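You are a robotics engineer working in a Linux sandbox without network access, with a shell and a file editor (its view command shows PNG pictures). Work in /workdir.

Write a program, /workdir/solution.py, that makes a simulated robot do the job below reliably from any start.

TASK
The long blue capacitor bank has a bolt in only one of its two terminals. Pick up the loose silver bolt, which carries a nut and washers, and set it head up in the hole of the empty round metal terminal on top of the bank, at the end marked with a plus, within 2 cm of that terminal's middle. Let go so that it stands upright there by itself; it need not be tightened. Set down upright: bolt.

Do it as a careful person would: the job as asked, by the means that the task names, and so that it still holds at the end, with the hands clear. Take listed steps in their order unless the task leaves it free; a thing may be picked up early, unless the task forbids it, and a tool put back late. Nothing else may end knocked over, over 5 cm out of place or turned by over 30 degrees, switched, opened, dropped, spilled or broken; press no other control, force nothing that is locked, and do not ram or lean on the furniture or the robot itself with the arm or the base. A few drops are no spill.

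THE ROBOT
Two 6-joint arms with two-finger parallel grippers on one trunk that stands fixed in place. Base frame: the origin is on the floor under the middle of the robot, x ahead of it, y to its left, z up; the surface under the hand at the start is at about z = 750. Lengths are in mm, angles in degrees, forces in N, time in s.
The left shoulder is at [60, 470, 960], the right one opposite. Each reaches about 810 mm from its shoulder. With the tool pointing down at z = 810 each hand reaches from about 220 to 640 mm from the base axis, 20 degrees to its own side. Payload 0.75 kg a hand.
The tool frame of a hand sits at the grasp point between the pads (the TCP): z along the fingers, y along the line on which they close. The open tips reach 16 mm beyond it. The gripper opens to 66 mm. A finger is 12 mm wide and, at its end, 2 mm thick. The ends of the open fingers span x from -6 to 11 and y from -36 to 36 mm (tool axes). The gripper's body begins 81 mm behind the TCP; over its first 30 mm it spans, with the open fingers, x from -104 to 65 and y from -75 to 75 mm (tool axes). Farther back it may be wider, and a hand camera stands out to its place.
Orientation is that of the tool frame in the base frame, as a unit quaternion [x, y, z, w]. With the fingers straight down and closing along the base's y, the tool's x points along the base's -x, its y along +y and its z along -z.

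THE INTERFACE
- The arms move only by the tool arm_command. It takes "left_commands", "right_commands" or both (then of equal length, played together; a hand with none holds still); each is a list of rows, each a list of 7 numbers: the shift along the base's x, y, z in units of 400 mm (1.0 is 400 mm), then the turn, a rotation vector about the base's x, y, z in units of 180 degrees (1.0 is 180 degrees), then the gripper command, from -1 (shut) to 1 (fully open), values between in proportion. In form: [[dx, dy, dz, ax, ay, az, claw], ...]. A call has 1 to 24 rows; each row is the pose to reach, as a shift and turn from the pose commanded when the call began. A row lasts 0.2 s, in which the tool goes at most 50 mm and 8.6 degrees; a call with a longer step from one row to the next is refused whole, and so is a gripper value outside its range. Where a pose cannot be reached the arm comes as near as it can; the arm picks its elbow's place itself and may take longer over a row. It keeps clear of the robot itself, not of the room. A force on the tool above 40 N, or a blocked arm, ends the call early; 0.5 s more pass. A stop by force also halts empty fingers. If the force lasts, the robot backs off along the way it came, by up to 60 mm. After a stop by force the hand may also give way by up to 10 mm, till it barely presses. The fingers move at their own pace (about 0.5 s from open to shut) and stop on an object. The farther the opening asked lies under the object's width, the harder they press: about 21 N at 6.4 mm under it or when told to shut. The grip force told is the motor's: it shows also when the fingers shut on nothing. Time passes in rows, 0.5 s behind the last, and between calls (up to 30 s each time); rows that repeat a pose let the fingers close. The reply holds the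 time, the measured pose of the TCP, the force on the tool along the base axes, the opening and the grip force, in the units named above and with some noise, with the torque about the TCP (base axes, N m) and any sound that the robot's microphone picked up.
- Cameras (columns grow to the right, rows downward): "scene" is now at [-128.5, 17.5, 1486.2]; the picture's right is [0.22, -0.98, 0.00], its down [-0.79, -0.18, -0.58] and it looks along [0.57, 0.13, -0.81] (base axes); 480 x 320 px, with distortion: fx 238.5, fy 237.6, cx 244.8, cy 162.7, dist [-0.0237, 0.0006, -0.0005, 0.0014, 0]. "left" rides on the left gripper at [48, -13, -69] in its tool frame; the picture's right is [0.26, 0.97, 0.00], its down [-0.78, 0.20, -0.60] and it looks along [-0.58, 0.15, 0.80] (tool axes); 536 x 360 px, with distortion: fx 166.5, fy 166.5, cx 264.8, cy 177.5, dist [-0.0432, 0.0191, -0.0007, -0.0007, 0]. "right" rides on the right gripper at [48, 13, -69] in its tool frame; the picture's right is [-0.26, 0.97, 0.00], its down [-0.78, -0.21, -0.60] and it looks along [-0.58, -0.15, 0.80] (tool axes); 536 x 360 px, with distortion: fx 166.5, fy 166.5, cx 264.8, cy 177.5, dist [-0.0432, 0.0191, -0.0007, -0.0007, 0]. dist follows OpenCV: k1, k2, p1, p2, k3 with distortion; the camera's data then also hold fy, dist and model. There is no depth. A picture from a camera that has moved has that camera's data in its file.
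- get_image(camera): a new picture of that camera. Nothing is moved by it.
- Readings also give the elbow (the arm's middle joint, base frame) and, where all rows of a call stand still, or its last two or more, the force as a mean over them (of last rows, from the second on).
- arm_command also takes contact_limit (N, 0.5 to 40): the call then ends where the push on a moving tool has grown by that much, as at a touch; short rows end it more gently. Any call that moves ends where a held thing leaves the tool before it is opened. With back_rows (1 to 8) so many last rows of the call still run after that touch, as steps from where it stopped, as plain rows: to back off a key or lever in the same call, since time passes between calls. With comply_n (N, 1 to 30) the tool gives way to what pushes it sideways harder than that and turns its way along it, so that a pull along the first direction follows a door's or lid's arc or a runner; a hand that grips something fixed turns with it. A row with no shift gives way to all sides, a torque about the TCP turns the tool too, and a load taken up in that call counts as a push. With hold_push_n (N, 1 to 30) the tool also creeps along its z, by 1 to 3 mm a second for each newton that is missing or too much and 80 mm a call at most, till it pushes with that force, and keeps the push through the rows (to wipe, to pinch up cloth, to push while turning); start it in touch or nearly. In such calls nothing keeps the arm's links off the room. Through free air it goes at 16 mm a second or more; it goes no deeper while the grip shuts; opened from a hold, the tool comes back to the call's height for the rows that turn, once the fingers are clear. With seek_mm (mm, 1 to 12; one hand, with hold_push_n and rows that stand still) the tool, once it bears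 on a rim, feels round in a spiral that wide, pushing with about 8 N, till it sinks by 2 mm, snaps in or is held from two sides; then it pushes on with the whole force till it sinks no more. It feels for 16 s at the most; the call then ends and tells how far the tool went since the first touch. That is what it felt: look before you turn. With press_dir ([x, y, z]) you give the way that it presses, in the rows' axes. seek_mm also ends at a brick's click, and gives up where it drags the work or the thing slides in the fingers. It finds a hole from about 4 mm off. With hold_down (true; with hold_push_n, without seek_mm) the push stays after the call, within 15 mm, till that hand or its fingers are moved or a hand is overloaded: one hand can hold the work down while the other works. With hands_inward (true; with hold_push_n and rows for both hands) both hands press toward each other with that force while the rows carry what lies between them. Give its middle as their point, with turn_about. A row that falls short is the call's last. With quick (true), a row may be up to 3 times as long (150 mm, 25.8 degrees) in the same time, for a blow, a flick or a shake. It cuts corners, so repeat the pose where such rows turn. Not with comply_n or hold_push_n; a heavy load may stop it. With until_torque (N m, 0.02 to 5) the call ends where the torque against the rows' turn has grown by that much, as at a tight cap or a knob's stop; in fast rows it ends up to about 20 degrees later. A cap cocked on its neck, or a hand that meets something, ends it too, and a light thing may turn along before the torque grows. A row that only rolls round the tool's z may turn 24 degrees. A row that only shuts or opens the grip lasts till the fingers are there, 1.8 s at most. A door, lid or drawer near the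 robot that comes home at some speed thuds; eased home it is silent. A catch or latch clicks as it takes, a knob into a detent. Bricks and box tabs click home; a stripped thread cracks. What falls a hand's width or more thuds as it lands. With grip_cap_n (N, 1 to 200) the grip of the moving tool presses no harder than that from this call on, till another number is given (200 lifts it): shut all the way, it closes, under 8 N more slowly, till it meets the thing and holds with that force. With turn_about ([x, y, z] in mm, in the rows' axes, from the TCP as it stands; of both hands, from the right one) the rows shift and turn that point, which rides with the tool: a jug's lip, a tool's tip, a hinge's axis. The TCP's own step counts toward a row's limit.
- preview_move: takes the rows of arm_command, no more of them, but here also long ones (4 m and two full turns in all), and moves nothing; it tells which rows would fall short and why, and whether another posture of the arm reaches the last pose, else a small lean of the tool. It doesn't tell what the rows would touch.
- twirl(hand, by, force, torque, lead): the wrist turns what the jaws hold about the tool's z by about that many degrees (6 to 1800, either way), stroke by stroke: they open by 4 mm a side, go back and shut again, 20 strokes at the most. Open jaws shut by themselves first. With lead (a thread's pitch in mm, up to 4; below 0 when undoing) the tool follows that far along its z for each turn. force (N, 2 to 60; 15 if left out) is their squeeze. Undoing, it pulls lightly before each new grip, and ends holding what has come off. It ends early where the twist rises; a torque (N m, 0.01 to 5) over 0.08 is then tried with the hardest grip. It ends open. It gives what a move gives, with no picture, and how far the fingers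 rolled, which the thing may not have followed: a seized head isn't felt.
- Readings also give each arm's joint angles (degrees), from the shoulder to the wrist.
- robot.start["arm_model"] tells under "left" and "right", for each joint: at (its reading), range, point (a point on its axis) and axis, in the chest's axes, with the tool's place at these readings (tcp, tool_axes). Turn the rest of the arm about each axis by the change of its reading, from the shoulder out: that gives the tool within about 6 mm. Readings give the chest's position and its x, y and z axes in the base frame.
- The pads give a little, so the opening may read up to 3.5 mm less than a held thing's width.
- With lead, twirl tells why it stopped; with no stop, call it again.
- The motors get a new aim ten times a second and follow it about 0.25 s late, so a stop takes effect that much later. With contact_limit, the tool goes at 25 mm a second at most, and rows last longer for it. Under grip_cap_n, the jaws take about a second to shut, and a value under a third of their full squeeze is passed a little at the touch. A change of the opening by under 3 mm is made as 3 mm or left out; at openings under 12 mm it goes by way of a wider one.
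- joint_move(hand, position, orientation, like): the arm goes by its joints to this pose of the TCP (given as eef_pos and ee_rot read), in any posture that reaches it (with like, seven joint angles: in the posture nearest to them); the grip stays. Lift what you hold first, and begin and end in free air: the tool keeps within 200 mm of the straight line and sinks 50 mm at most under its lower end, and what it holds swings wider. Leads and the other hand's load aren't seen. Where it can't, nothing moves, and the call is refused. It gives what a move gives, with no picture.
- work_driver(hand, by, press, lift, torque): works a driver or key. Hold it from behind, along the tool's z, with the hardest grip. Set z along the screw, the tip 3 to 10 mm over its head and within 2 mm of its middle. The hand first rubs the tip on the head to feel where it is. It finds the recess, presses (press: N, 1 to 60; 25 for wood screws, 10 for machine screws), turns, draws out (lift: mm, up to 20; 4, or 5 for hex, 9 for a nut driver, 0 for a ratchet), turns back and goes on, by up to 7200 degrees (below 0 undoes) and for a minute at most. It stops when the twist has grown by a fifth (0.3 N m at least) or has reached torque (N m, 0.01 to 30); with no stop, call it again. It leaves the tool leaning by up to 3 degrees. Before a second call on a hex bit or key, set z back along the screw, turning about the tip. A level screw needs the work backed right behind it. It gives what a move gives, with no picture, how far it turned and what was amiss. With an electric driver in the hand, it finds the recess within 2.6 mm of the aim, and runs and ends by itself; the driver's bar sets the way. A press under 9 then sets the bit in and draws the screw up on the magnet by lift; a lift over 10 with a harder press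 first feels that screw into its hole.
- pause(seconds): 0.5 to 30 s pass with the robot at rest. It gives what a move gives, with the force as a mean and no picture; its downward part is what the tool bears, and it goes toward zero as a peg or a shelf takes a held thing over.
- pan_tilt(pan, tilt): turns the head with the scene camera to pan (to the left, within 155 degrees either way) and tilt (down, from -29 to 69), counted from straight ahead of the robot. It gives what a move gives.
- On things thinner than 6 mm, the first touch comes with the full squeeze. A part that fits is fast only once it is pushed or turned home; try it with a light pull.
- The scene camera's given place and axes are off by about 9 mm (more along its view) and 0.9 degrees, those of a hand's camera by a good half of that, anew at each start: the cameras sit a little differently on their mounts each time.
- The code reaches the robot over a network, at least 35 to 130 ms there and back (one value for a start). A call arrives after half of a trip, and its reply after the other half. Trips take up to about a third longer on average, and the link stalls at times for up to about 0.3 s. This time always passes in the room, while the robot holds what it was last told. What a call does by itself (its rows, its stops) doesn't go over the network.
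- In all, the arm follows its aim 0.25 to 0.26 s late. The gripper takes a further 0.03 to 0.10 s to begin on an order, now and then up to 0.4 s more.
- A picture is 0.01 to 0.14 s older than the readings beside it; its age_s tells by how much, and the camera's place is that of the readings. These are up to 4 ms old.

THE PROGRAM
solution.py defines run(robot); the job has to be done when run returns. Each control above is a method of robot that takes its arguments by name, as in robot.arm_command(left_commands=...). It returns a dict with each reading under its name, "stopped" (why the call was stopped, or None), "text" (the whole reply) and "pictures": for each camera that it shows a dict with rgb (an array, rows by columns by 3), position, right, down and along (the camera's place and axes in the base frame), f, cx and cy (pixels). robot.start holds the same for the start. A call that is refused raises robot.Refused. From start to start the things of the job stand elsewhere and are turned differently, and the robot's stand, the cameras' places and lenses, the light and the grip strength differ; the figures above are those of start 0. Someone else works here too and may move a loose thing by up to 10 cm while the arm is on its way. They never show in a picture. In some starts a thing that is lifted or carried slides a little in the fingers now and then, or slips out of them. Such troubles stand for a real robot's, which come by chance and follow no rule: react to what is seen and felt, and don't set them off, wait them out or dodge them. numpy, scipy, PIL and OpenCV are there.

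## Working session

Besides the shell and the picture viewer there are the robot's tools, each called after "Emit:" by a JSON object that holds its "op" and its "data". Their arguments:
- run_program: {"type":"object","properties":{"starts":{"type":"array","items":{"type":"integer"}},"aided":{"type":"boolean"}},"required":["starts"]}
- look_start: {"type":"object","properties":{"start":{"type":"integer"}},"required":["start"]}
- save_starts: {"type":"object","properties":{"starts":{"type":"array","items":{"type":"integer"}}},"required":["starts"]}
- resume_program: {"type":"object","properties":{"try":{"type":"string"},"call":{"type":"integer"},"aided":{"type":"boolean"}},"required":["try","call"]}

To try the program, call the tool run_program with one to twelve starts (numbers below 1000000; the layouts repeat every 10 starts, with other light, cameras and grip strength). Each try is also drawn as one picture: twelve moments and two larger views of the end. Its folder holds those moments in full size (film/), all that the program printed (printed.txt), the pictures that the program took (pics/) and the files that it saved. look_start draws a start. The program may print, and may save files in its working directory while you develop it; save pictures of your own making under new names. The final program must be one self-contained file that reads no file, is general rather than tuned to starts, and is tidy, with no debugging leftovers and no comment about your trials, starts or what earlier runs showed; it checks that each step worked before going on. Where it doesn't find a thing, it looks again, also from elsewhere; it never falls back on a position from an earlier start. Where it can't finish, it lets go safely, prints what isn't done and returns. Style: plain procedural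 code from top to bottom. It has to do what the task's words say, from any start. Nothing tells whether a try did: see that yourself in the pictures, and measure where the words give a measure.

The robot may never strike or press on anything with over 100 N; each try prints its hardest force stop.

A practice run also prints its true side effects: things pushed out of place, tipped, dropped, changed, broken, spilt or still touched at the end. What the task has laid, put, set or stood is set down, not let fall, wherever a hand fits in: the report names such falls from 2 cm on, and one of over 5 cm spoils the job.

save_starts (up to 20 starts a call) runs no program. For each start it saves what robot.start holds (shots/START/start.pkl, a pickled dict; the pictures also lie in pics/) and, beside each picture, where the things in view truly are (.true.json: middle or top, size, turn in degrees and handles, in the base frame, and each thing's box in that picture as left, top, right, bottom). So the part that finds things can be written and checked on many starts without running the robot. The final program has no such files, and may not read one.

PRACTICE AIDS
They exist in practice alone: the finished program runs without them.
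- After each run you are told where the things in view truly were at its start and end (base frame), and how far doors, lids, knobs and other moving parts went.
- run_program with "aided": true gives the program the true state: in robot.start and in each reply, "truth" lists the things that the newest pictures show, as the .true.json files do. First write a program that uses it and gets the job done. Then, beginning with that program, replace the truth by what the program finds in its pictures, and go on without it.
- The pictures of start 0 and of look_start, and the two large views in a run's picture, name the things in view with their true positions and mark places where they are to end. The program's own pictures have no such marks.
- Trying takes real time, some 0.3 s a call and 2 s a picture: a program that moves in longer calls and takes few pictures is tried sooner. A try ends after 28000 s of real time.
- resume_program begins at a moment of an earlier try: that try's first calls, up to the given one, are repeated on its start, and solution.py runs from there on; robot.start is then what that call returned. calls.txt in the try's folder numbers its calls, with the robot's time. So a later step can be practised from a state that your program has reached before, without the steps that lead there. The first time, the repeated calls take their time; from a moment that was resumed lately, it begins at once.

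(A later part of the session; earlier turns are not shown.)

Emit:
{"op": "run_program", "data": {"starts": [200,201,202,203,204,205,206,207,208,209]}}

```text
start 200: the program ran to its end; ended at 85 s after 71 calls; force stops 0; side effects: none; picture: runs/060_start200/film.png
truly, at the start (base frame, mm): plus terminal bolt middle [248.0, 105.0, 776.0], turned -128.0 degrees; supercapacitor bank middle [335.0, 49.0, 821.0], turned -82.0 degrees; minus terminal bolt middle [359.0, -117.0, 919.0], turned -82.0 degrees; minus terminal washer middle [359.0, -117.0, 894.0], slid to -0.0 (shut 0.0, open 43.0); hand fan middle [246.0, 428.0, 831.0], turned 51.0 degrees; plus terminal nut middle [248.0, 105.0, 765.0], turned to 90.0 degrees (shut 0.0, open 7862.0); plus terminal washer middle [248.0, 105.0, 758.0], slid to -0.2 (shut 0.0, open 27.0); adapter minus wire middle [430.0, 66.0, 752.0]; red meter lead middle [468.0, 43.0, 764.0]; black meter lead middle [466.0, 22.0, 762.0]; adapter plus wire middle [414.0, 140.0, 754.0]; adapter plus wire middle [369.0, 392.0, 779.0]; red banana plug middle [504.0, -49.0, 783.0], turned -97.0 degrees; red tape marker middle [355.0, 369.0, 776.0], turned -91.0 degrees; red-flagged bare wire end middle [391.0, 422.0, 779.0], turned -90.0 degrees; black banana plug middle [501.0, -68.0, 783.0], turned -97.0 degrees
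truly, at the end (base frame, mm): plus terminal bolt middle [313.0, 206.0, 919.0], turned -138.0 degrees; supercapacitor bank middle [334.0, 49.0, 821.0], turned -82.0 degrees; plus terminal nut middle [313.0, 206.0, 908.0], turned to 90.0 degrees (shut 0.0, open 7862.0); plus spring washer middle [313.0, 206.0, 904.0], slid to 0.3 (shut 0.0, open 28.0); plus terminal washer middle [313.0, 206.0, 901.0], slid to -0.2 (shut 0.0, open 27.0); fan rotor middle [246.0, 428.0, 858.0], turned to -0.0 degrees (shut 0.0, open 360.0); hand fan middle [246.0, 428.0, 831.0], turned 51.0 degrees; red tape marker middle [355.0, 369.0, 776.0], turned -91.0 degrees; power adapter middle [486.0, 322.0, 791.0], turned -115.0 degrees; adapter plus wire middle [369.0, 392.0, 779.0]; fan button middle [260.0, 417.0, 792.0], slid to -0.0 (shut 0.0, open 2.0); minus terminal bolt middle [358.0, -117.0, 919.0], turned -82.0 degrees; adapter plus wire middle [352.0, 322.0, 759.0]; power strip middle [427.0, 374.0, 766.0], turned -115.0 degrees; minus terminal nut middle [358.0, -117.0, 900.0], turned to 90.0 degrees (shut 0.0, open 12470.0); taped splice middle [374.0, 273.0, 755.0], turned -90.0 degrees
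truly, parts that move: minus terminal washer slides from 0 (shut) to 43 (open) mm: -0 at the start, -0 to -0 on the way, -0 at the end; plus terminal nut turns from 0 (shut) to 7862 (open) degrees: 90 at the start, 90 to 90 on the way, 90 at the end; plus terminal washer slides from 0 (shut) to 27 (open) mm: -0.2 at the start, -0.2 to -0.2 on the way, -0.2 at the end; red alligator clip lever turns from 0 (shut) to 38 (open) degrees: -0 at the start, -0 to -0 on the way, -0 at the end; black alligator clip lever turns from 0 (shut) to 38 (open) degrees: -0 at the start, -0 to -0 on the way, -0 at the end; fan rotor turns from 0 (shut) to 360 (open) degrees: -0 at the start, -0 to -0 on the way, -0 at the end; pliers handle turns from 0 (shut) to 34 (open) degrees: 5 at the start, 5 to 5 on the way, 5 at the end; plus spring washer slides from 0 (shut) to 28 (open) mm: 0.3 at the start, 0.3 to 0.3 on the way, 0.3 at the end
The bolt stands in the plus terminal.

start 201: the program ran to its end; ended at 68 s after 52 calls; force stops 0; side effects: none; picture: runs/060_start201/film.png
truly, at the start (base frame, mm): plus terminal bolt middle [302.0, -20.0, 776.0], turned -111.0 degrees; supercapacitor bank middle [385.0, 49.0, 821.0], turned -82.0 degrees; minus terminal bolt middle [409.0, -117.0, 919.0], turned -82.0 degrees; minus terminal nut middle [409.0, -117.0, 900.0], turned to 90.0 degrees (shut 0.0, open 12470.0); minus terminal washer middle [409.0, -117.0, 894.0], slid to -0.0 (shut 0.0, open 43.0); plus terminal nut middle [302.0, -20.0, 765.0], turned to 90.0 degrees (shut 0.0, open 7862.0); plus terminal washer middle [302.0, -20.0, 758.0], slid to -0.2 (shut 0.0, open 27.0); pliers handle middle [317.0, -197.0, 756.0], turned to 5.0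 degrees (shut 0.0, open 34.0); pliers middle [338.0, -199.0, 756.0], turned 81.0 degrees; fan rotor middle [296.0, 428.0, 858.0], turned to -0.0 degrees (shut 0.0, open 360.0); adapter minus wire middle [480.0, 66.0, 752.0]; black meter lead middle [516.0, 22.0, 762.0]; red meter lead middle [518.0, 43.0, 764.0]; red banana plug middle [554.0, -49.0, 783.0], turned -97.0 degrees; black banana plug middle [551.0, -68.0, 783.0], turned -97.0 degrees; adapter plus wire middle [464.0, 140.0, 754.0]
truly, at the end (base frame, mm): plus terminal bolt middle [363.0, 206.0, 919.0], turned -117.0 degrees; supercapacitor bank middle [385.0, 49.0, 821.0], turned -82.0 degrees; plus terminal nut middle [363.0, 206.0, 908.0], turned to 90.0 degrees (shut 0.0, open 7862.0); plus spring washer middle [363.0, 206.0, 904.0], slid to 0.3 (shut 0.0, open 28.0); plus terminal washer middle [363.0, 206.0, 901.0], slid to -0.2 (shut 0.0, open 27.0); fan rotor middle [296.0, 428.0, 858.0], turned to -0.0 degrees (shut 0.0, open 360.0); hand fan middle [296.0, 428.0, 831.0], turned 51.0 degrees; fan button middle [310.0, 417.0, 792.0], slid to -0.0 (shut 0.0, open 2.0); red tape marker middle [405.0, 369.0, 776.0], turned -91.0 degrees; adapter plus wire middle [419.0, 392.0, 779.0]; adapter plus wire middle [402.0, 322.0, 759.0]; minus terminal bolt middle [408.0, -117.0, 919.0], turned -82.0 degrees; power adapter middle [536.0, 322.0, 791.0], turned -115.0 degrees; taped splice middle [424.0, 273.0, 755.0], turned -90.0 degrees; power strip middle [477.0, 374.0, 766.0], turned -115.0 degrees; minus terminal nut middle [408.0, -117.0, 900.0], turned to 90.0 degrees (shut 0.0, open 12470.0)
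truly, parts that move: minus terminal nut turns from 0 (shut) to 12470 (open) degrees: 90 at the start, 90 to 90 on the way, 90 at the end; minus terminal washer slides from 0 (shut) to 43 (open) mm: -0 at the start, -0 to -0 on the way, -0 at the end; plus terminal nut turns from 0 (shut) to 7862 (open) degrees: 90 at the start, 90 to 90 on the way, 90 at the end; plus terminal washer slides from 0 (shut) to 27 (open) mm: -0.2 at the start, -0.2 to -0.2 on the way, -0.2 at the end; pliers handle turns from 0 (shut) to 34 (open) degrees: 5 at the start, 5 to 5 on the way, 5 at the end; fan rotor turns from 0 (shut) to 360 (open) degrees: -0 at the start, -0 to -0 on the way, -0 at the end; black alligator clip lever turns from 0 (shut) to 38 (open) degrees: -0 at the start, -0 to -0 on the way, -0 at the end; fan button slides from 0 (shut) to 2 (open) mm: -0 at the start, -0 to -0 on the way, -0 at the end
The bolt stands in the plus terminal.

start 202: the program ran to its end; ended at 78 s after 59 calls; force stops 0; side effects: none; picture: runs/060_start202/film.png
truly, at the start (base frame, mm): plus terminal bolt middle [302.0, 42.0, 776.0], turned -154.0 degrees; supercapacitor bank middle [385.0, 49.0, 821.0], turned -82.0 degrees; minus terminal bolt middle [409.0, -117.0, 919.0], turned -82.0 degrees; minus terminal nut middle [409.0, -117.0, 900.0], turned to 90.0 degrees (shut 0.0, open 12470.0); minus spring washer middle [409.0, -117.0, 896.0], slid to 0.3 (shut 0.0, open 44.0); minus terminal washer middle [409.0, -117.0, 894.0], slid to -0.0 (shut 0.0, open 43.0); fan rotor middle [296.0, 428.0, 858.0], turned to -0.0 degrees (shut 0.0, open 360.0); plus terminal nut middle [302.0, 42.0, 765.0], turned to 90.0 degrees (shut 0.0, open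 7862.0); plus terminal washer middle [302.0, 42.0, 758.0], slid to -0.2 (shut 0.0, open 27.0); hand fan middle [296.0, 428.0, 831.0], turned 51.0 degrees; fan button middle [310.0, 417.0, 792.0], slid to -0.0 (shut 0.0, open 2.0); red tape marker middle [405.0, 369.0, 776.0], turned -91.0 degrees; adapter plus wire middle [402.0, 322.0, 759.0]; adapter plus wire middle [419.0, 392.0, 779.0]; pliers handle middle [317.0, -197.0, 756.0], turned to 5.0 degrees (shut 0.0, open 34.0); pliers middle [338.0, -199.0, 756.0], turned 81.0 degrees
truly, at the end (base frame, mm): plus terminal bolt middle [363.0, 206.0, 919.0], turned -164.0 degrees; supercapacitor bank middle [385.0, 49.0, 821.0], turned -82.0 degrees; plus terminal nut middle [363.0, 206.0, 908.0], turned to 90.0 degrees (shut 0.0, open 7862.0); plus spring washer middle [363.0, 206.0, 904.0], slid to 0.3 (shut 0.0, open 28.0); plus terminal washer middle [363.0, 206.0, 901.0], slid to -0.2 (shut 0.0, open 27.0); fan rotor middle [296.0, 428.0, 858.0], turned to -0.0 degrees (shut 0.0, open 360.0); hand fan middle [296.0, 428.0, 831.0], turned 51.0 degrees; fan button middle [310.0, 417.0, 792.0], slid to -0.0 (shut 0.0, open 2.0); red tape marker middle [405.0, 369.0, 776.0], turned -91.0 degrees; adapter plus wire middle [419.0, 392.0, 779.0]; minus terminal bolt middle [409.0, -117.0, 919.0], turned -82.0 degrees; adapter plus wire middle [402.0, 322.0, 759.0]; power adapter middle [536.0, 322.0, 791.0], turned -115.0 degrees; minus terminal nut middle [409.0, -117.0, 900.0], turned to 90.0 degrees (shut 0.0, open 12470.0); power strip middle [477.0, 374.0, 766.0], turned -115.0 degrees; minus terminal washer middle [409.0, -117.0, 894.0], slid to -0.0 (shut 0.0, open 43.0)
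truly, parts that move: minus terminal nut turns from 0 (shut) to 12470 (open) degrees: 90 at the start, 90 to 90 on the way, 90 at the end; minus spring washer slides from 0 (shut) to 44 (open) mm: 0.3 at the start, 0.3 to 0.3 on the way, 0.3 at the end; minus terminal washer slides from 0 (shut) to 43 (open) mm: -0 at the start, -0 to -0 on the way, -0 at the end; fan rotor turns from 0 (shut) to 360 (open) degrees: -0 at the start, -0 to -0 on the way, -0 at the end; plus terminal nut turns from 0 (shut) to 7862 (open) degrees: 90 at the start, 90 to 90 on the way, 90 at the end; plus terminal washer slides from 0 (shut) to 27 (open) mm: -0.2 at the start, -0.2 to -0.2 on the way, -0.2 at the end; fan button slides from 0 (shut) to 2 (open) mm: -0 at the start, -0 to -0 on the way, -0 at the end; pliers handle turns from 0 (shut) to 34 (open) degrees: 5 at the start, 5 to 5 on the way, 5 at the end
The bolt stands in the plus terminal.

start 203: the program ran to its end; ended at 66 s after 53 calls; force stops 0; side effects: none; picture: runs/060_start203/film.png
truly, at the start (base frame, mm): plus terminal bolt middle [304.0, 30.0, 776.0], turned 174.0 degrees; supercapacitor bank middle [385.0, 99.0, 821.0], turned -82.0 degrees; minus terminal bolt middle [409.0, -67.0, 919.0], turned -82.0 degrees; minus terminal nut middle [409.0, -67.0, 900.0], turned to 90.0 degrees (shut 0.0, open 12470.0); minus terminal washer middle [409.0, -67.0, 894.0], slid to -0.0 (shut 0.0, open 43.0); hand fan middle [296.0, 478.0, 831.0], turned 51.0 degrees; plus terminal nut middle [304.0, 30.0, 765.0], turned to 90.0 degrees (shut 0.0, open 7862.0); plus terminal washer middle [304.0, 30.0, 758.0], slid to -0.2 (shut 0.0, open 27.0); pliers handle middle [317.0,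 -147.0, 756.0], turned to 5.0 degrees (shut 0.0, open 34.0); pliers middle [338.0, -149.0, 756.0], turned 81.0 degrees; red tape marker middle [405.0, 418.0, 776.0], turned -91.0 degrees; fan stand middle [297.0, 477.0, 763.0], turned 51.0 degrees; adapter plus wire middle [402.0, 372.0, 759.0]; black alligator clip lever middle [402.0, -210.0, 756.0], turned to -0.0 degrees (shut 0.0, open 38.0); black alligator clip middle [409.0, -207.0, 756.0], turned 138.0 degrees; power strip middle [477.0, 424.0, 766.0], turned -115.0 degrees
truly, at the end (base frame, mm): plus terminal bolt middle [363.0, 256.0, 919.0], turned 171.0 degrees; supercapacitor bank middle [385.0, 99.0, 821.0], turned -82.0 degrees; plus terminal nut middle [363.0, 256.0, 908.0], turned to 90.0 degrees (shut 0.0, open 7862.0); plus spring washer middle [363.0, 256.0, 904.0], slid to 0.3 (shut 0.0, open 28.0); plus terminal washer middle [363.0, 256.0, 901.0], slid to -0.2 (shut 0.0, open 27.0); fan rotor middle [296.0, 478.0, 858.0], turned to -0.0 degrees (shut 0.0, open 360.0); hand fan middle [296.0, 478.0, 831.0], turned 51.0 degrees; red tape marker middle [405.0, 418.0, 776.0], turned -91.0 degrees; fan button middle [310.0, 466.0, 792.0], slid to -0.0 (shut 0.0, open 2.0); adapter plus wire middle [419.0, 442.0, 779.0]; adapter plus wire middle [402.0, 372.0, 759.0]; power adapter middle [536.0, 372.0, 791.0], turned -115.0 degrees; load resistor middle [430.0, -380.0, 757.0], turned -78.0 degrees; spanner middle [320.0, -450.0, 754.0], turned -82.0 degrees; power strip middle [477.0, 424.0, 766.0], turned -115.0 degrees; fan stand middle [297.0, 477.0, 763.0], turned 51.0 degrees
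truly, parts that move: minus terminal nut turns from 0 (shut) to 12470 (open) degrees: 90 at the start, 90 to 90 on the way, 90 at the end; minus terminal washer slides from 0 (shut) to 43 (open) mm: -0 at the start, -0 to -0 on the way, -0 at the end; plus terminal nut turns from 0 (shut) to 7862 (open) degrees: 90 at the start, 90 to 90 on the way, 90 at the end; plus terminal washer slides from 0 (shut) to 27 (open) mm: -0.2 at the start, -0.2 to -0.2 on the way, -0.2 at the end; pliers handle turns from 0 (shut) to 34 (open) degrees: 5 at the start, 5 to 5 on the way, 5 at the end; black alligator clip lever turns from 0 (shut) to 38 (open) degrees: -0 at the start, -0 to -0 on the way, -0 at the end; multimeter range dial turns from 0 (shut) to 180 (open) degrees: 54 at the start, 54 to 54 on the way, 54 at the end; fan rotor turns from 0 (shut) to 360 (open) degrees: -0 at the start, -0 to -0 on the way, -0 at the end
The bolt stands in the plus terminal.

start 204: the program ran to its end; ended at 76 s after 58 calls; force stops 0; side effects: none; picture: runs/060_start204/film.png
truly, at the start (base frame, mm): plus terminal bolt middle [237.0, -12.0, 776.0], turned -113.0 degrees; supercapacitor bank middle [335.0, 49.0, 821.0], turned -82.0 degrees; minus terminal bolt middle [359.0, -117.0, 919.0], turned -82.0 degrees; minus terminal washer middle [359.0, -117.0, 894.0], slid to -0.0 (shut 0.0, open 43.0); plus terminal washer middle [237.0, -12.0, 758.0], slid to -0.2 (shut 0.0, open 27.0); fan rotor middle [246.0, 428.0, 858.0], turned to -0.0 degrees (shut 0.0, open 360.0); adapter minus wire middle [430.0, 66.0, 752.0]; black meter lead middle [466.0, 22.0, 762.0]; red meter lead middle [468.0, 43.0, 764.0]; red banana plug middle [504.0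, -49.0, 783.0], turned -97.0 degrees; adapter plus wire middle [414.0, 140.0, 754.0]; black banana plug middle [501.0, -68.0, 783.0], turned -97.0 degrees; hand fan middle [246.0, 428.0, 831.0], turned 51.0 degrees; pliers handle middle [267.0, -197.0, 756.0], turned to 5.0 degrees (shut 0.0, open 34.0); pliers middle [288.0, -199.0, 756.0], turned 81.0 degrees; red clip lead middle [451.0, 140.0, 758.0]
truly, at the end (base frame, mm): plus terminal bolt middle [313.0, 206.0, 919.0], turned -120.0 degrees; supercapacitor bank middle [335.0, 49.0, 821.0], turned -82.0 degrees; plus terminal nut middle [313.0, 206.0, 908.0], turned to 90.0 degrees (shut 0.0, open 7862.0); plus spring washer middle [313.0, 206.0, 904.0], slid to 0.3 (shut 0.0, open 28.0); plus terminal washer middle [313.0, 206.0, 901.0], slid to -0.2 (shut 0.0, open 27.0); fan rotor middle [246.0, 428.0, 858.0], turned to -0.0 degrees (shut 0.0, open 360.0); hand fan middle [246.0, 428.0, 831.0], turned 51.0 degrees; power adapter middle [486.0, 322.0, 791.0], turned -115.0 degrees; red tape marker middle [355.0, 369.0, 776.0], turned -91.0 degrees; adapter plus wire middle [369.0, 392.0, 779.0]; minus terminal bolt middle [359.0, -117.0, 919.0], turned -82.0 degrees; fan button middle [260.0, 417.0, 792.0], slid to -0.0 (shut 0.0, open 2.0); adapter plus wire middle [352.0, 322.0, 759.0]; power strip middle [427.0, 374.0, 766.0], turned -115.0 degrees; minus terminal nut middle [359.0, -117.0, 900.0], turned to 90.0 degrees (shut 0.0, open 12470.0); taped splice middle [374.0, 273.0, 755.0], turned -90.0 degrees
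truly, parts that move: minus terminal washer slides from 0 (shut) to 43 (open) mm: -0 at the start, -0 to -0 on the way, -0 at the end; plus terminal washer slides from 0 (shut) to 27 (open) mm: -0.2 at the start, -0.2 to -0.2 on the way, -0.2 at the end; fan rotor turns from 0 (shut) to 360 (open) degrees: -0 at the start, -0 to -0 on the way, -0 at the end; pliers handle turns from 0 (shut) to 34 (open) degrees: 5 at the start, 5 to 5 on the way, 5 at the end; black alligator clip lever turns from 0 (shut) to 38 (open) degrees: -0 at the start, -0 to -0 on the way, -0 at the end; red alligator clip lever turns from 0 (shut) to 38 (open) degrees: -0 at the start, -0 to -0 on the way, -0 at the end; plus terminal nut turns from 0 (shut) to 7862 (open) degrees: 90 at the start, 90 to 90 on the way, 90 at the end; plus spring washer slides from 0 (shut) to 28 (open) mm: 0.3 at the start, 0.3 to 0.3 on the way, 0.3 at the end
The bolt stands in the plus terminal.

start 205: the program ran to its end; ended at 67 s after 53 calls; force stops 0; side effects: none; picture: runs/060_start205/film.png
truly, at the start (base frame, mm): plus terminal bolt middle [340.0, -26.0, 776.0], turned 77.0 degrees; supercapacitor bank middle [435.0, 49.0, 821.0], turned -82.0 degrees; minus terminal bolt middle [459.0, -117.0, 919.0], turned -82.0 degrees; minus terminal nut middle [459.0, -117.0, 900.0], turned to 90.0 degrees (shut 0.0, open 12470.0); minus terminal washer middle [459.0, -117.0, 894.0], slid to -0.0 (shut 0.0, open 43.0); plus terminal nut middle [340.0, -26.0, 765.0], turned to 90.0 degrees (shut 0.0, open 7862.0); plus terminal washer middle [340.0, -26.0, 758.0], slid to -0.2 (shut 0.0, open 27.0); pliers handle middle [367.0, -197.0, 756.0], turned to 5.0 degrees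 (shut 0.0, open 34.0); fan rotor middle [346.0, 428.0, 858.0], turned to -0.0 degrees (shut 0.0, open 360.0); pliers middle [388.0, -199.0, 756.0], turned 81.0 degrees; hand fan middle [346.0, 428.0, 831.0], turned 51.0 degrees; adapter plus wire middle [452.0, 322.0, 759.0]; black alligator clip lever middle [452.0, -260.0, 756.0], turned to -0.0 degrees (shut 0.0, open 38.0); red tape marker middle [455.0, 369.0, 776.0], turned -91.0 degrees; black alligator clip middle [459.0, -257.0, 756.0], turned 138.0 degrees; adapter plus wire middle [514.0, 140.0, 754.0]
truly, at the end (base frame, mm): plus terminal bolt middle [413.0, 206.0, 919.0], turned 66.0 degrees; supercapacitor bank middle [435.0, 49.0, 821.0], turned -82.0 degrees; plus terminal nut middle [413.0, 206.0, 908.0], turned to 90.0 degrees (shut 0.0, open 7862.0); plus spring washer middle [413.0, 206.0, 904.0], slid to 0.3 (shut 0.0, open 28.0); plus terminal washer middle [413.0, 206.0, 901.0], slid to -0.2 (shut 0.0, open 27.0); fan rotor middle [346.0, 428.0, 858.0], turned to -0.0 degrees (shut 0.0, open 360.0); hand fan middle [346.0, 428.0, 831.0], turned 51.0 degrees; fan button middle [360.0, 417.0, 792.0], slid to -0.0 (shut 0.0, open 2.0); red tape marker middle [455.0, 369.0, 776.0], turned -91.0 degrees; adapter plus wire middle [469.0, 392.0, 779.0]; minus terminal bolt middle [459.0, -117.0, 919.0], turned -82.0 degrees; adapter plus wire middle [452.0, 322.0, 759.0]; fan stand middle [346.0, 428.0, 763.0], turned 51.0 degrees; minus terminal nut middle [459.0, -117.0, 900.0], turned to 90.0 degrees (shut 0.0, open 12470.0); minus terminal washer middle [459.0, -117.0, 894.0], slid to -0.0 (shut 0.0, open 43.0); power adapter middle [586.0, 322.0, 791.0], turned -115.0 degrees
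truly, parts that move: minus terminal nut turns from 0 (shut) to 12470 (open) degrees: 90 at the start, 90 to 90 on the way, 90 at the end; minus terminal washer slides from 0 (shut) to 43 (open) mm: -0 at the start, -0 to -0 on the way, -0 at the end; plus terminal nut turns from 0 (shut) to 7862 (open) degrees: 90 at the start, 90 to 90 on the way, 90 at the end; plus terminal washer slides from 0 (shut) to 27 (open) mm: -0.2 at the start, -0.2 to -0.2 on the way, -0.2 at the end; pliers handle turns from 0 (shut) to 34 (open) degrees: 5 at the start, 5 to 5 on the way, 5 at the end; fan rotor turns from 0 (shut) to 360 (open) degrees: -0 at the start, -0 to -0 on the way, -0 at the end; black alligator clip lever turns from 0 (shut) to 38 (open) degrees: -0 at the start, -0 to -0 on the way, -0 at the end; red alligator clip lever turns from 0 (shut) to 38 (open) degrees: -0 at the start, -0 to -0 on the way, -0 at the end
The bolt stands in the plus terminal.

start 206: the program ran to its end; ended at 77 s after 64 calls; force stops 0; side effects: none; picture: runs/060_start206/film.png
truly, at the start (base frame, mm): plus terminal bolt middle [237.0, -31.0, 776.0], turned 100.0 degrees; supercapacitor bank middle [335.0, 49.0, 821.0], turned -82.0 degrees; minus terminal bolt middle [359.0, -117.0, 919.0], turned -82.0 degrees; minus terminal nut middle [359.0, -117.0, 900.0], turned to 90.0 degrees (shut 0.0, open 12470.0); minus terminal washer middle [359.0, -117.0, 894.0], slid to -0.0 (shut 0.0, open 43.0); plus terminal nut middle [237.0, -31.0, 765.0], turned to 90.0 degrees (shut 0.0, open 7862.0); plus terminal washer middle [237.0, -31.0, 758.0], slid to -0.2 (shut 0.0, open 27.0); pliers handle middle [267.0, -197.0, 756.0], turned to 5.0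 degrees (shut 0.0, open 34.0); pliers middle [288.0, -199.0, 756.0], turned 81.0 degrees; black banana plug middle [501.0, -68.0, 783.0], turned -97.0 degrees; red banana plug middle [504.0, -49.0, 783.0], turned -97.0 degrees; black meter lead middle [466.0, 22.0, 762.0]; adapter minus wire middle [430.0, 66.0, 752.0]; red meter lead middle [468.0, 43.0, 764.0]; black alligator clip middle [359.0, -257.0, 756.0], turned 138.0 degrees; black alligator clip lever middle [352.0, -260.0, 756.0], turned to -0.0 degrees (shut 0.0, open 38.0)
truly, at the end (base frame, mm): plus terminal bolt middle [313.0, 206.0, 919.0], turned 93.0 degrees; supercapacitor bank middle [335.0, 49.0, 821.0], turned -82.0 degrees; plus terminal nut middle [313.0, 206.0, 908.0], turned to 90.0 degrees (shut 0.0, open 7862.0); plus spring washer middle [313.0, 206.0, 904.0], slid to 0.3 (shut 0.0, open 28.0); plus terminal washer middle [313.0, 206.0, 901.0], slid to -0.2 (shut 0.0, open 27.0); fan rotor middle [246.0, 428.0, 858.0], turned to -0.0 degrees (shut 0.0, open 360.0); hand fan middle [246.0, 428.0, 831.0], turned 51.0 degrees; red tape marker middle [355.0, 369.0, 776.0], turned -91.0 degrees; adapter plus wire middle [369.0, 392.0, 779.0]; power adapter middle [486.0, 322.0, 791.0], turned -115.0 degrees; fan button middle [260.0, 417.0, 792.0], slid to -0.0 (shut 0.0, open 2.0); minus terminal bolt middle [359.0, -117.0, 919.0], turned -82.0 degrees; adapter plus wire middle [352.0, 322.0, 759.0]; power strip middle [427.0, 374.0, 766.0], turned -115.0 degrees; minus terminal nut middle [359.0, -117.0, 900.0], turned to 90.0 degrees (shut 0.0, open 12470.0); minus spring washer middle [359.0, -117.0, 896.0], slid to 0.3 (shut 0.0, open 44.0)
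truly, parts that move: minus terminal nut turns from 0 (shut) to 12470 (open) degrees: 90 at the start, 90 to 90 on the way, 90 at the end; minus terminal washer slides from 0 (shut) to 43 (open) mm: -0 at the start, -0 to -0 on the way, -0 at the end; plus terminal nut turns from 0 (shut) to 7862 (open) degrees: 90 at the start, 90 to 90 on the way, 90 at the end; plus terminal washer slides from 0 (shut) to 27 (open) mm: -0.2 at the start, -0.2 to -0.2 on the way, -0.2 at the end; pliers handle turns from 0 (shut) to 34 (open) degrees: 5 at the start, 5 to 5 on the way, 5 at the end; black alligator clip lever turns from 0 (shut) to 38 (open) degrees: -0 at the start, -0 to -0 on the way, -0 at the end; fan rotor turns from 0 (shut) to 360 (open) degrees: -0 at the start, -0 to -0 on the way, -0 at the end; red probe-end clip lever turns from 0 (shut) to 38 (open) degrees: 3.4 at the start, 3.4 to 3.4 on the way, 3.4 at the end
The bolt stands in the plus terminal.

start 207: the program ran to its end; ended at 67 s after 52 calls; force stops 0; side effects: none; picture: runs/060_start207/film.png
truly, at the start (base frame, mm): plus terminal bolt middle [236.0, 2.0, 776.0], turned -88.0 degrees; supercapacitor bank middle [335.0, 49.0, 821.0], turned -82.0 degrees; minus terminal bolt middle [359.0, -117.0, 919.0], turned -82.0 degrees; minus terminal nut middle [359.0, -117.0, 900.0], turned to 90.0 degrees (shut 0.0, open 12470.0); minus terminal washer middle [359.0, -117.0, 894.0], slid to -0.0 (shut 0.0, open 43.0); plus terminal nut middle [236.0, 2.0, 765.0], turned to 90.0 degrees (shut 0.0, open 7862.0); plus terminal washer middle [236.0, 2.0, 758.0], slid to -0.2 (shut 0.0, open 27.0); fan rotor middle [246.0, 428.0, 858.0], turned to -0.0 degrees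 (shut 0.0, open 360.0); pliers handle middle [267.0, -197.0, 756.0], turned to 5.0 degrees (shut 0.0, open 34.0); pliers middle [288.0, -199.0, 756.0], turned 81.0 degrees; black banana plug middle [501.0, -68.0, 783.0], turned -97.0 degrees; red banana plug middle [504.0, -49.0, 783.0], turned -97.0 degrees; black meter lead middle [466.0, 22.0, 762.0]; adapter minus wire middle [430.0, 66.0, 752.0]; red meter lead middle [468.0, 43.0, 764.0]; hand fan middle [246.0, 428.0, 831.0], turned 51.0 degrees
truly, at the end (base frame, mm): plus terminal bolt middle [313.0, 206.0, 919.0], turned -93.0 degrees; supercapacitor bank middle [335.0, 49.0, 821.0], turned -82.0 degrees; plus terminal nut middle [313.0, 206.0, 908.0], turned to 90.0 degrees (shut 0.0, open 7862.0); plus spring washer middle [313.0, 206.0, 904.0], slid to 0.3 (shut 0.0, open 28.0); plus terminal washer middle [313.0, 206.0, 901.0], slid to -0.2 (shut 0.0, open 27.0); fan rotor middle [246.0, 428.0, 858.0], turned to -0.0 degrees (shut 0.0, open 360.0); hand fan middle [246.0, 428.0, 831.0], turned 51.0 degrees; red tape marker middle [355.0, 369.0, 776.0], turned -91.0 degrees; power adapter middle [486.0, 322.0, 791.0], turned -115.0 degrees; adapter plus wire middle [369.0, 392.0, 779.0]; fan button middle [260.0, 417.0, 792.0], slid to -0.0 (shut 0.0, open 2.0); minus terminal bolt middle [359.0, -117.0, 919.0], turned -82.0 degrees; adapter plus wire middle [352.0, 322.0, 759.0]; power strip middle [427.0, 374.0, 766.0], turned -115.0 degrees; minus terminal nut middle [359.0, -117.0, 900.0], turned to 90.0 degrees (shut 0.0, open 12470.0); minus terminal washer middle [359.0, -117.0, 894.0], slid to -0.0 (shut 0.0, open 43.0)
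truly, parts that move: minus terminal nut turns from 0 (shut) to 12470 (open) degrees: 90 at the start, 90 to 90 on the way, 90 at the end; minus terminal washer slides from 0 (shut) to 43 (open) mm: -0 at the start, -0 to -0 on the way, -0 at the end; plus terminal nut turns from 0 (shut) to 7862 (open) degrees: 90 at the start, 90 to 90 on the way, 90 at the end; plus terminal washer slides from 0 (shut) to 27 (open) mm: -0.2 at the start, -0.2 to -0.2 on the way, -0.2 at the end; fan rotor turns from 0 (shut) to 360 (open) degrees: -0 at the start, -0 to -0 on the way, -0 at the end; pliers handle turns from 0 (shut) to 34 (open) degrees: 5 at the start, 5 to 5 on the way, 5 at the end; black alligator clip lever turns from 0 (shut) to 38 (open) degrees: -0 at the start, -0 to -0 on the way, -0 at the end; red alligator clip lever turns from 0 (shut) to 38 (open) degrees: -0 at the start, -0 to -0 on the way, -0 at the end
The bolt stands in the plus terminal.

start 208: the program ran to its end; ended at 91 s after 71 calls; force stops 0; side effects: none; picture: runs/060_start208/film.png
truly, at the start (base frame, mm): plus terminal bolt middle [302.0, -24.0, 776.0], turned 162.0 degrees; supercapacitor bank middle [385.0, 49.0, 821.0], turned -82.0 degrees; minus terminal bolt middle [409.0, -117.0, 919.0], turned -82.0 degrees; minus terminal nut middle [409.0, -117.0, 900.0], turned to 90.0 degrees (shut 0.0, open 12470.0); minus spring washer middle [409.0, -117.0, 896.0], slid to 0.3 (shut 0.0, open 44.0); minus terminal washer middle [409.0, -117.0, 894.0], slid to -0.0 (shut 0.0, open 43.0); plus terminal nut middle [302.0, -24.0, 765.0], turned to 90.0 degrees (shut 0.0, open 7862.0); plus terminal washer middle [302.0, -24.0, 758.0], slid to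 -0.2 (shut 0.0, open 27.0); fan rotor middle [296.0, 428.0, 858.0], turned to -0.0 degrees (shut 0.0, open 360.0); pliers handle middle [317.0, -197.0, 756.0], turned to 5.0 degrees (shut 0.0, open 34.0); pliers middle [338.0, -199.0, 756.0], turned 81.0 degrees; hand fan middle [296.0, 428.0, 831.0], turned 51.0 degrees; red tape marker middle [405.0, 368.0, 776.0], turned -91.0 degrees; adapter plus wire middle [402.0, 322.0, 759.0]; adapter plus wire middle [419.0, 392.0, 779.0]; black alligator clip lever middle [402.0, -260.0, 756.0], turned to -0.0 degrees (shut 0.0, open 38.0)
truly, at the end (base frame, mm): plus terminal bolt middle [363.0, 206.0, 919.0], turned 153.0 degrees; supercapacitor bank middle [385.0, 49.0, 821.0], turned -82.0 degrees; plus terminal nut middle [363.0, 206.0, 908.0], turned to 90.0 degrees (shut 0.0, open 7862.0); plus spring washer middle [363.0, 206.0, 904.0], slid to 0.3 (shut 0.0, open 28.0); plus terminal washer middle [363.0, 206.0, 901.0], slid to -0.2 (shut 0.0, open 27.0); fan rotor middle [296.0, 428.0, 858.0], turned to -0.0 degrees (shut 0.0, open 360.0); hand fan middle [296.0, 428.0, 831.0], turned 51.0 degrees; fan button middle [310.0, 416.0, 792.0], slid to -0.0 (shut 0.0, open 2.0); red tape marker middle [405.0, 368.0, 776.0], turned -91.0 degrees; adapter plus wire middle [419.0, 392.0, 779.0]; adapter plus wire middle [402.0, 322.0, 759.0]; power adapter middle [536.0, 322.0, 791.0], turned -115.0 degrees; minus terminal bolt middle [409.0, -117.0, 919.0], turned -82.0 degrees; power strip middle [477.0, 374.0, 766.0], turned -115.0 degrees; fan stand middle [297.0, 427.0, 763.0], turned 51.0 degrees; minus terminal nut middle [409.0, -117.0, 900.0], turned to 90.0 degrees (shut 0.0, open 12470.0)
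truly, parts that move: minus terminal nut turns from 0 (shut) to 12470 (open) degrees: 90 at the start, 90 to 90 on the way, 90 at the end; minus spring washer slides from 0 (shut) to 44 (open) mm: 0.3 at the start, 0.3 to 0.3 on the way, 0.3 at the end; minus terminal washer slides from 0 (shut) to 43 (open) mm: -0 at the start, -0 to -0 on the way, -0 at the end; plus terminal nut turns from 0 (shut) to 7862 (open) degrees: 90 at the start, 90 to 90 on the way, 90 at the end; plus terminal washer slides from 0 (shut) to 27 (open) mm: -0.2 at the start, -0.2 to -0.2 on the way, -0.2 at the end; fan rotor turns from 0 (shut) to 360 (open) degrees: -0 at the start, -0 to -0 on the way, -0 at the end; pliers handle turns from 0 (shut) to 34 (open) degrees: 5 at the start, 5 to 5 on the way, 5 at the end; black alligator clip lever turns from 0 (shut) to 38 (open) degrees: -0 at the start, -0 to -0 on the way, -0 at the end
The bolt stands in the plus terminal.

start 209: the program ran to its end; ended at 64 s after 52 calls; force stops 0; side effects: none; picture: runs/060_start209/film.png
truly, at the start (base frame, mm): plus terminal bolt middle [250.0, 110.0, 776.0], turned 82.0 degrees; supercapacitor bank middle [335.0, 99.0, 821.0], turned -82.0 degrees; fan rotor middle [246.0, 478.0, 858.0], turned to -0.0 degrees (shut 0.0, open 360.0); hand fan middle [246.0, 478.0, 831.0], turned 51.0 degrees; glass fuse middle [470.0, -485.0, 753.0], turned -65.0 degrees; load resistor middle [380.0, -380.0, 757.0], turned -78.0 degrees; marker pen middle [370.0, -590.0, 759.0], turned 7.0 degrees; test lamp middle [500.0, -400.0, 771.0], turned -98.0 degrees; red tape marker middle [355.0, 419.0, 776.0], turned -91.0 degrees; adapter plus wire middle [369.0, 442.0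, 779.0]; ceramic fuse middle [510.0, -497.0, 753.0], turned -105.0 degrees; spanner middle [270.0, -450.0, 754.0], turned -82.0 degrees; power adapter middle [486.0, 372.0, 791.0], turned -115.0 degrees; adapter plus wire middle [352.0, 372.0, 759.0]; power strip middle [427.0, 424.0, 766.0], turned -115.0 degrees; taped splice middle [374.0, 323.0, 755.0], turned -90.0 degrees
truly, at the end (base frame, mm): plus terminal bolt middle [313.0, 256.0, 919.0], turned 77.0 degrees; supercapacitor bank middle [335.0, 99.0, 821.0], turned -82.0 degrees; plus terminal nut middle [313.0, 256.0, 908.0], turned to 90.0 degrees (shut 0.0, open 7862.0); plus spring washer middle [313.0, 256.0, 904.0], slid to 0.3 (shut 0.0, open 28.0); plus terminal washer middle [313.0, 256.0, 901.0], slid to -0.2 (shut 0.0, open 27.0); fan rotor middle [246.0, 478.0, 858.0], turned to -0.0 degrees (shut 0.0, open 360.0); power adapter middle [486.0, 372.0, 791.0], turned -115.0 degrees; hand fan middle [246.0, 478.0, 831.0], turned 51.0 degrees; red tape marker middle [355.0, 419.0, 776.0], turned -91.0 degrees; adapter plus wire middle [369.0, 442.0, 779.0]; adapter plus wire middle [352.0, 372.0, 759.0]; taped splice middle [374.0, 323.0, 755.0], turned -90.0 degrees; fan button middle [260.0, 467.0, 792.0], slid to -0.0 (shut 0.0, open 2.0); power strip middle [427.0, 424.0, 766.0], turned -115.0 degrees; adapter cord middle [488.0, 288.0, 771.0]; load resistor middle [380.0, -380.0, 757.0], turned -78.0 degrees
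truly, parts that move: fan rotor turns from 0 (shut) to 360 (open) degrees: -0 at the start, -0 to -0 on the way, -0 at the end; red alligator clip lever turns from 0 (shut) to 38 (open) degrees: -0 at the start, -0 to -0 on the way, -0 at the end; minus terminal washer slides from 0 (shut) to 43 (open) mm: -0 at the start, -0 to -0 on the way, -0 at the end; multimeter range dial turns from 0 (shut) to 180 (open) degrees: 54 at the start, 54 to 54 on the way, 54 at the end; red probe-end clip lever turns from 0 (shut) to 38 (open) degrees: 3.4 at the start, 3.4 to 3.4 on the way, 3.4 at the end; black probe-end clip lever turns from 0 (shut) to 38 (open) degrees: 3.1 at the start, 3.1 to 3.1 on the way, 3.1 at the end; plus terminal washer slides from 0 (shut) to 27 (open) mm: -0.2 at the start, -0.2 to -0.2 on the way, -0.2 at the end; pliers handle turns from 0 (shut) to 34 (open) degrees: 5 at the start, 5 to 5 on the way, 5 at the end
The bolt stands in the plus terminal.
```

View /workdir/runs/060_start200/film.png

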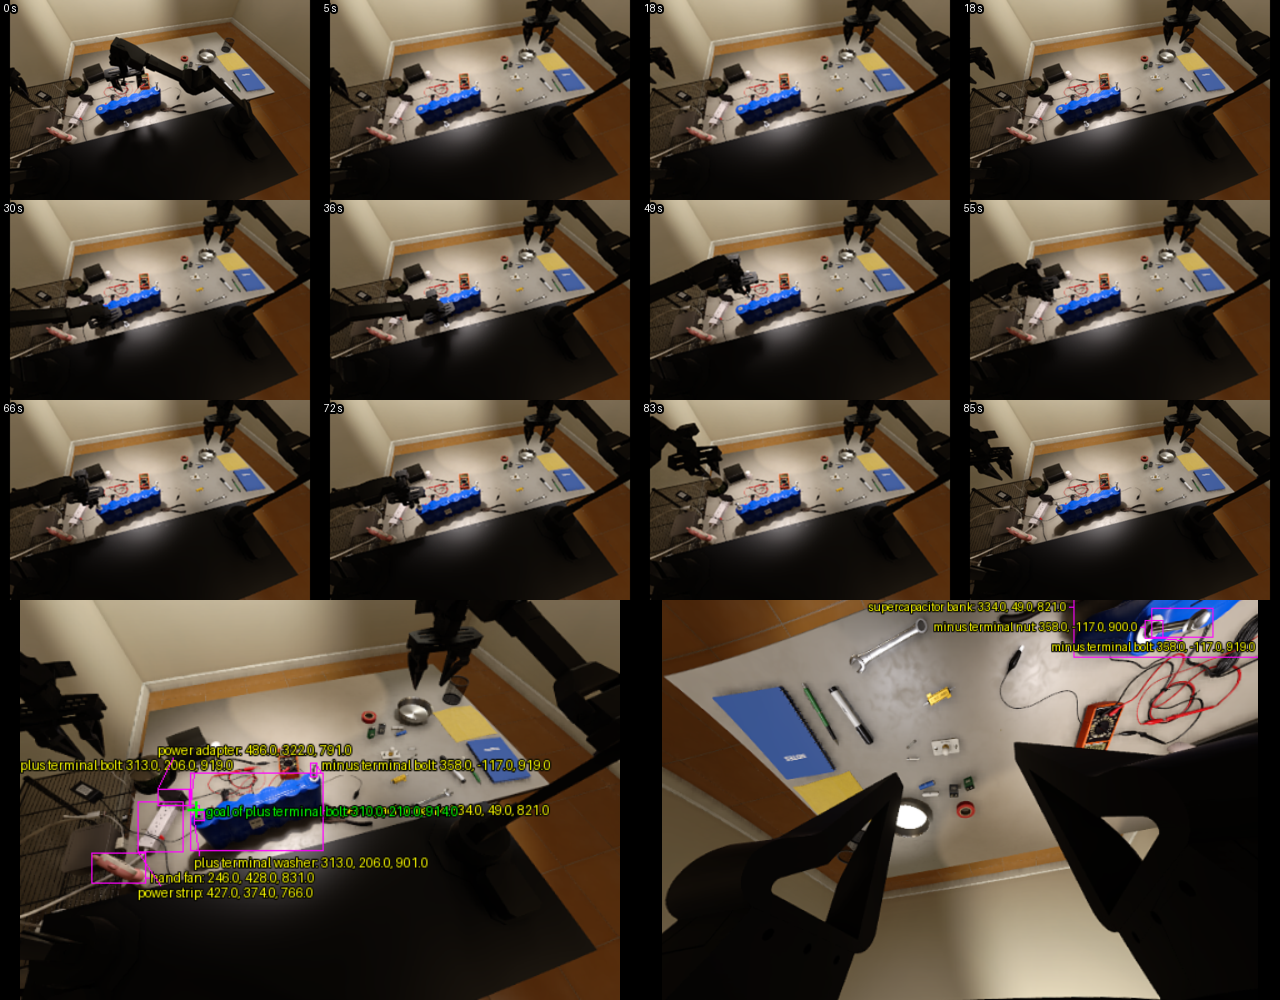

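```bash
cd /workdir && cat runs/060_start200/calls.txt | cut -c1-160 && cat v7.py
```

```text
1 0.9 s arm_command
2 5.1 s arm_command
3 6.5 s arm_command
4 10.0 s arm_command
5 11.6 s arm_command
6 11.6 s get_image
7 13.2 s arm_command
8 13.2 s get_image
9 15.2 s arm_command
10 18.4 s arm_command
11 18.4 s get_image
12 21.2 s arm_command
13 21.2 s get_image
14 23.8 s arm_command
15 23.9 s get_image
16 25.7 s arm_command
17 28.0 s arm_command
18 28.1 s get_image
19 30.1 s arm_command
20 30.2 s get_image
21 32.0 s arm_command
22 32.1 s get_image
23 34.0 s arm_command
24 34.0 s get_image
25 35.7 s arm_command
26 35.7 s get_image
27 37.2 s arm_command
28 37.3 s get_image
29 39.0 s arm_command
30 40.3 s arm_command
31 43.5 s arm_command
32 43.5 s get_image
33 45.5 s arm_command
34 47.7 s arm_command
35 49.4 s arm_command
36 49.5 s get_image
37 51.2 s arm_command
38 51.2 s get_image
39 52.9 s arm_command
40 53.0 s get_image
41 54.7 s arm_command
42 54.7 s get_image
43 56.2 s arm_command
44 56.3 s get_image
45 57.8 s arm_command
46 57.8 s get_image
47 60.1 s arm_command
48 60.2 s get_image
49 61.8 s arm_command
50 61.9 s get_image
51 63.4 s arm_command
52 63.4 s get_image
53 65.8 s arm_command
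54 65.8 s get_image
55 67.5 s arm_command
56 67.5 s get_image
57 69.1 s arm_command
58 69.2 s get_image
59 71.5 s arm_command
60 71.6 s get_image
61 73.2 s arm_command
62 73.3 s get_image
63 74.9 s arm_command
64 74.9 s get_image
65 77.2 s arm_command
66 77.2 s get_image
67 78.8 s arm_command
68 80.2 s arm_command
69 80.2 s get_image
70 82.7 s arm_command
71 84.9 s arm_command
# v7.py cols radius zoom RUN:n ... : the last n left pictures of final-style runs
import cv2,util,sys,glob,numpy as np
from PIL import Image
ims=[]
for a in sys.argv[4:]:
    r,n=a.split(':')
    for f in sorted(glob.glob(f'runs/{r}/pics/*_left.png'))[-int(n):]:
        im=util.gam(util.crop(np.array(Image.open(f).convert('RGB')),(275,135),int(sys.argv[2]),float(sys.argv[3])),0.7)
        cv2.putText(im,f'{r[9:]}:{f[-12:-9]}',(3,14),0,0.5,(255,255,0),1); ims.append(im)
util.sheet(ims,int(sys.argv[1]),'/tmp/see.png')
```

```bash
cd /workdir && python v7.py 5 60 2.2 060_start200:1 060_start201:1 060_start202:1 060_start203:1 060_start204:1 060_start205:1 060_start206:1 060_start207:1 060_start208:1 060_start209:1
```

```text
(no output)
```

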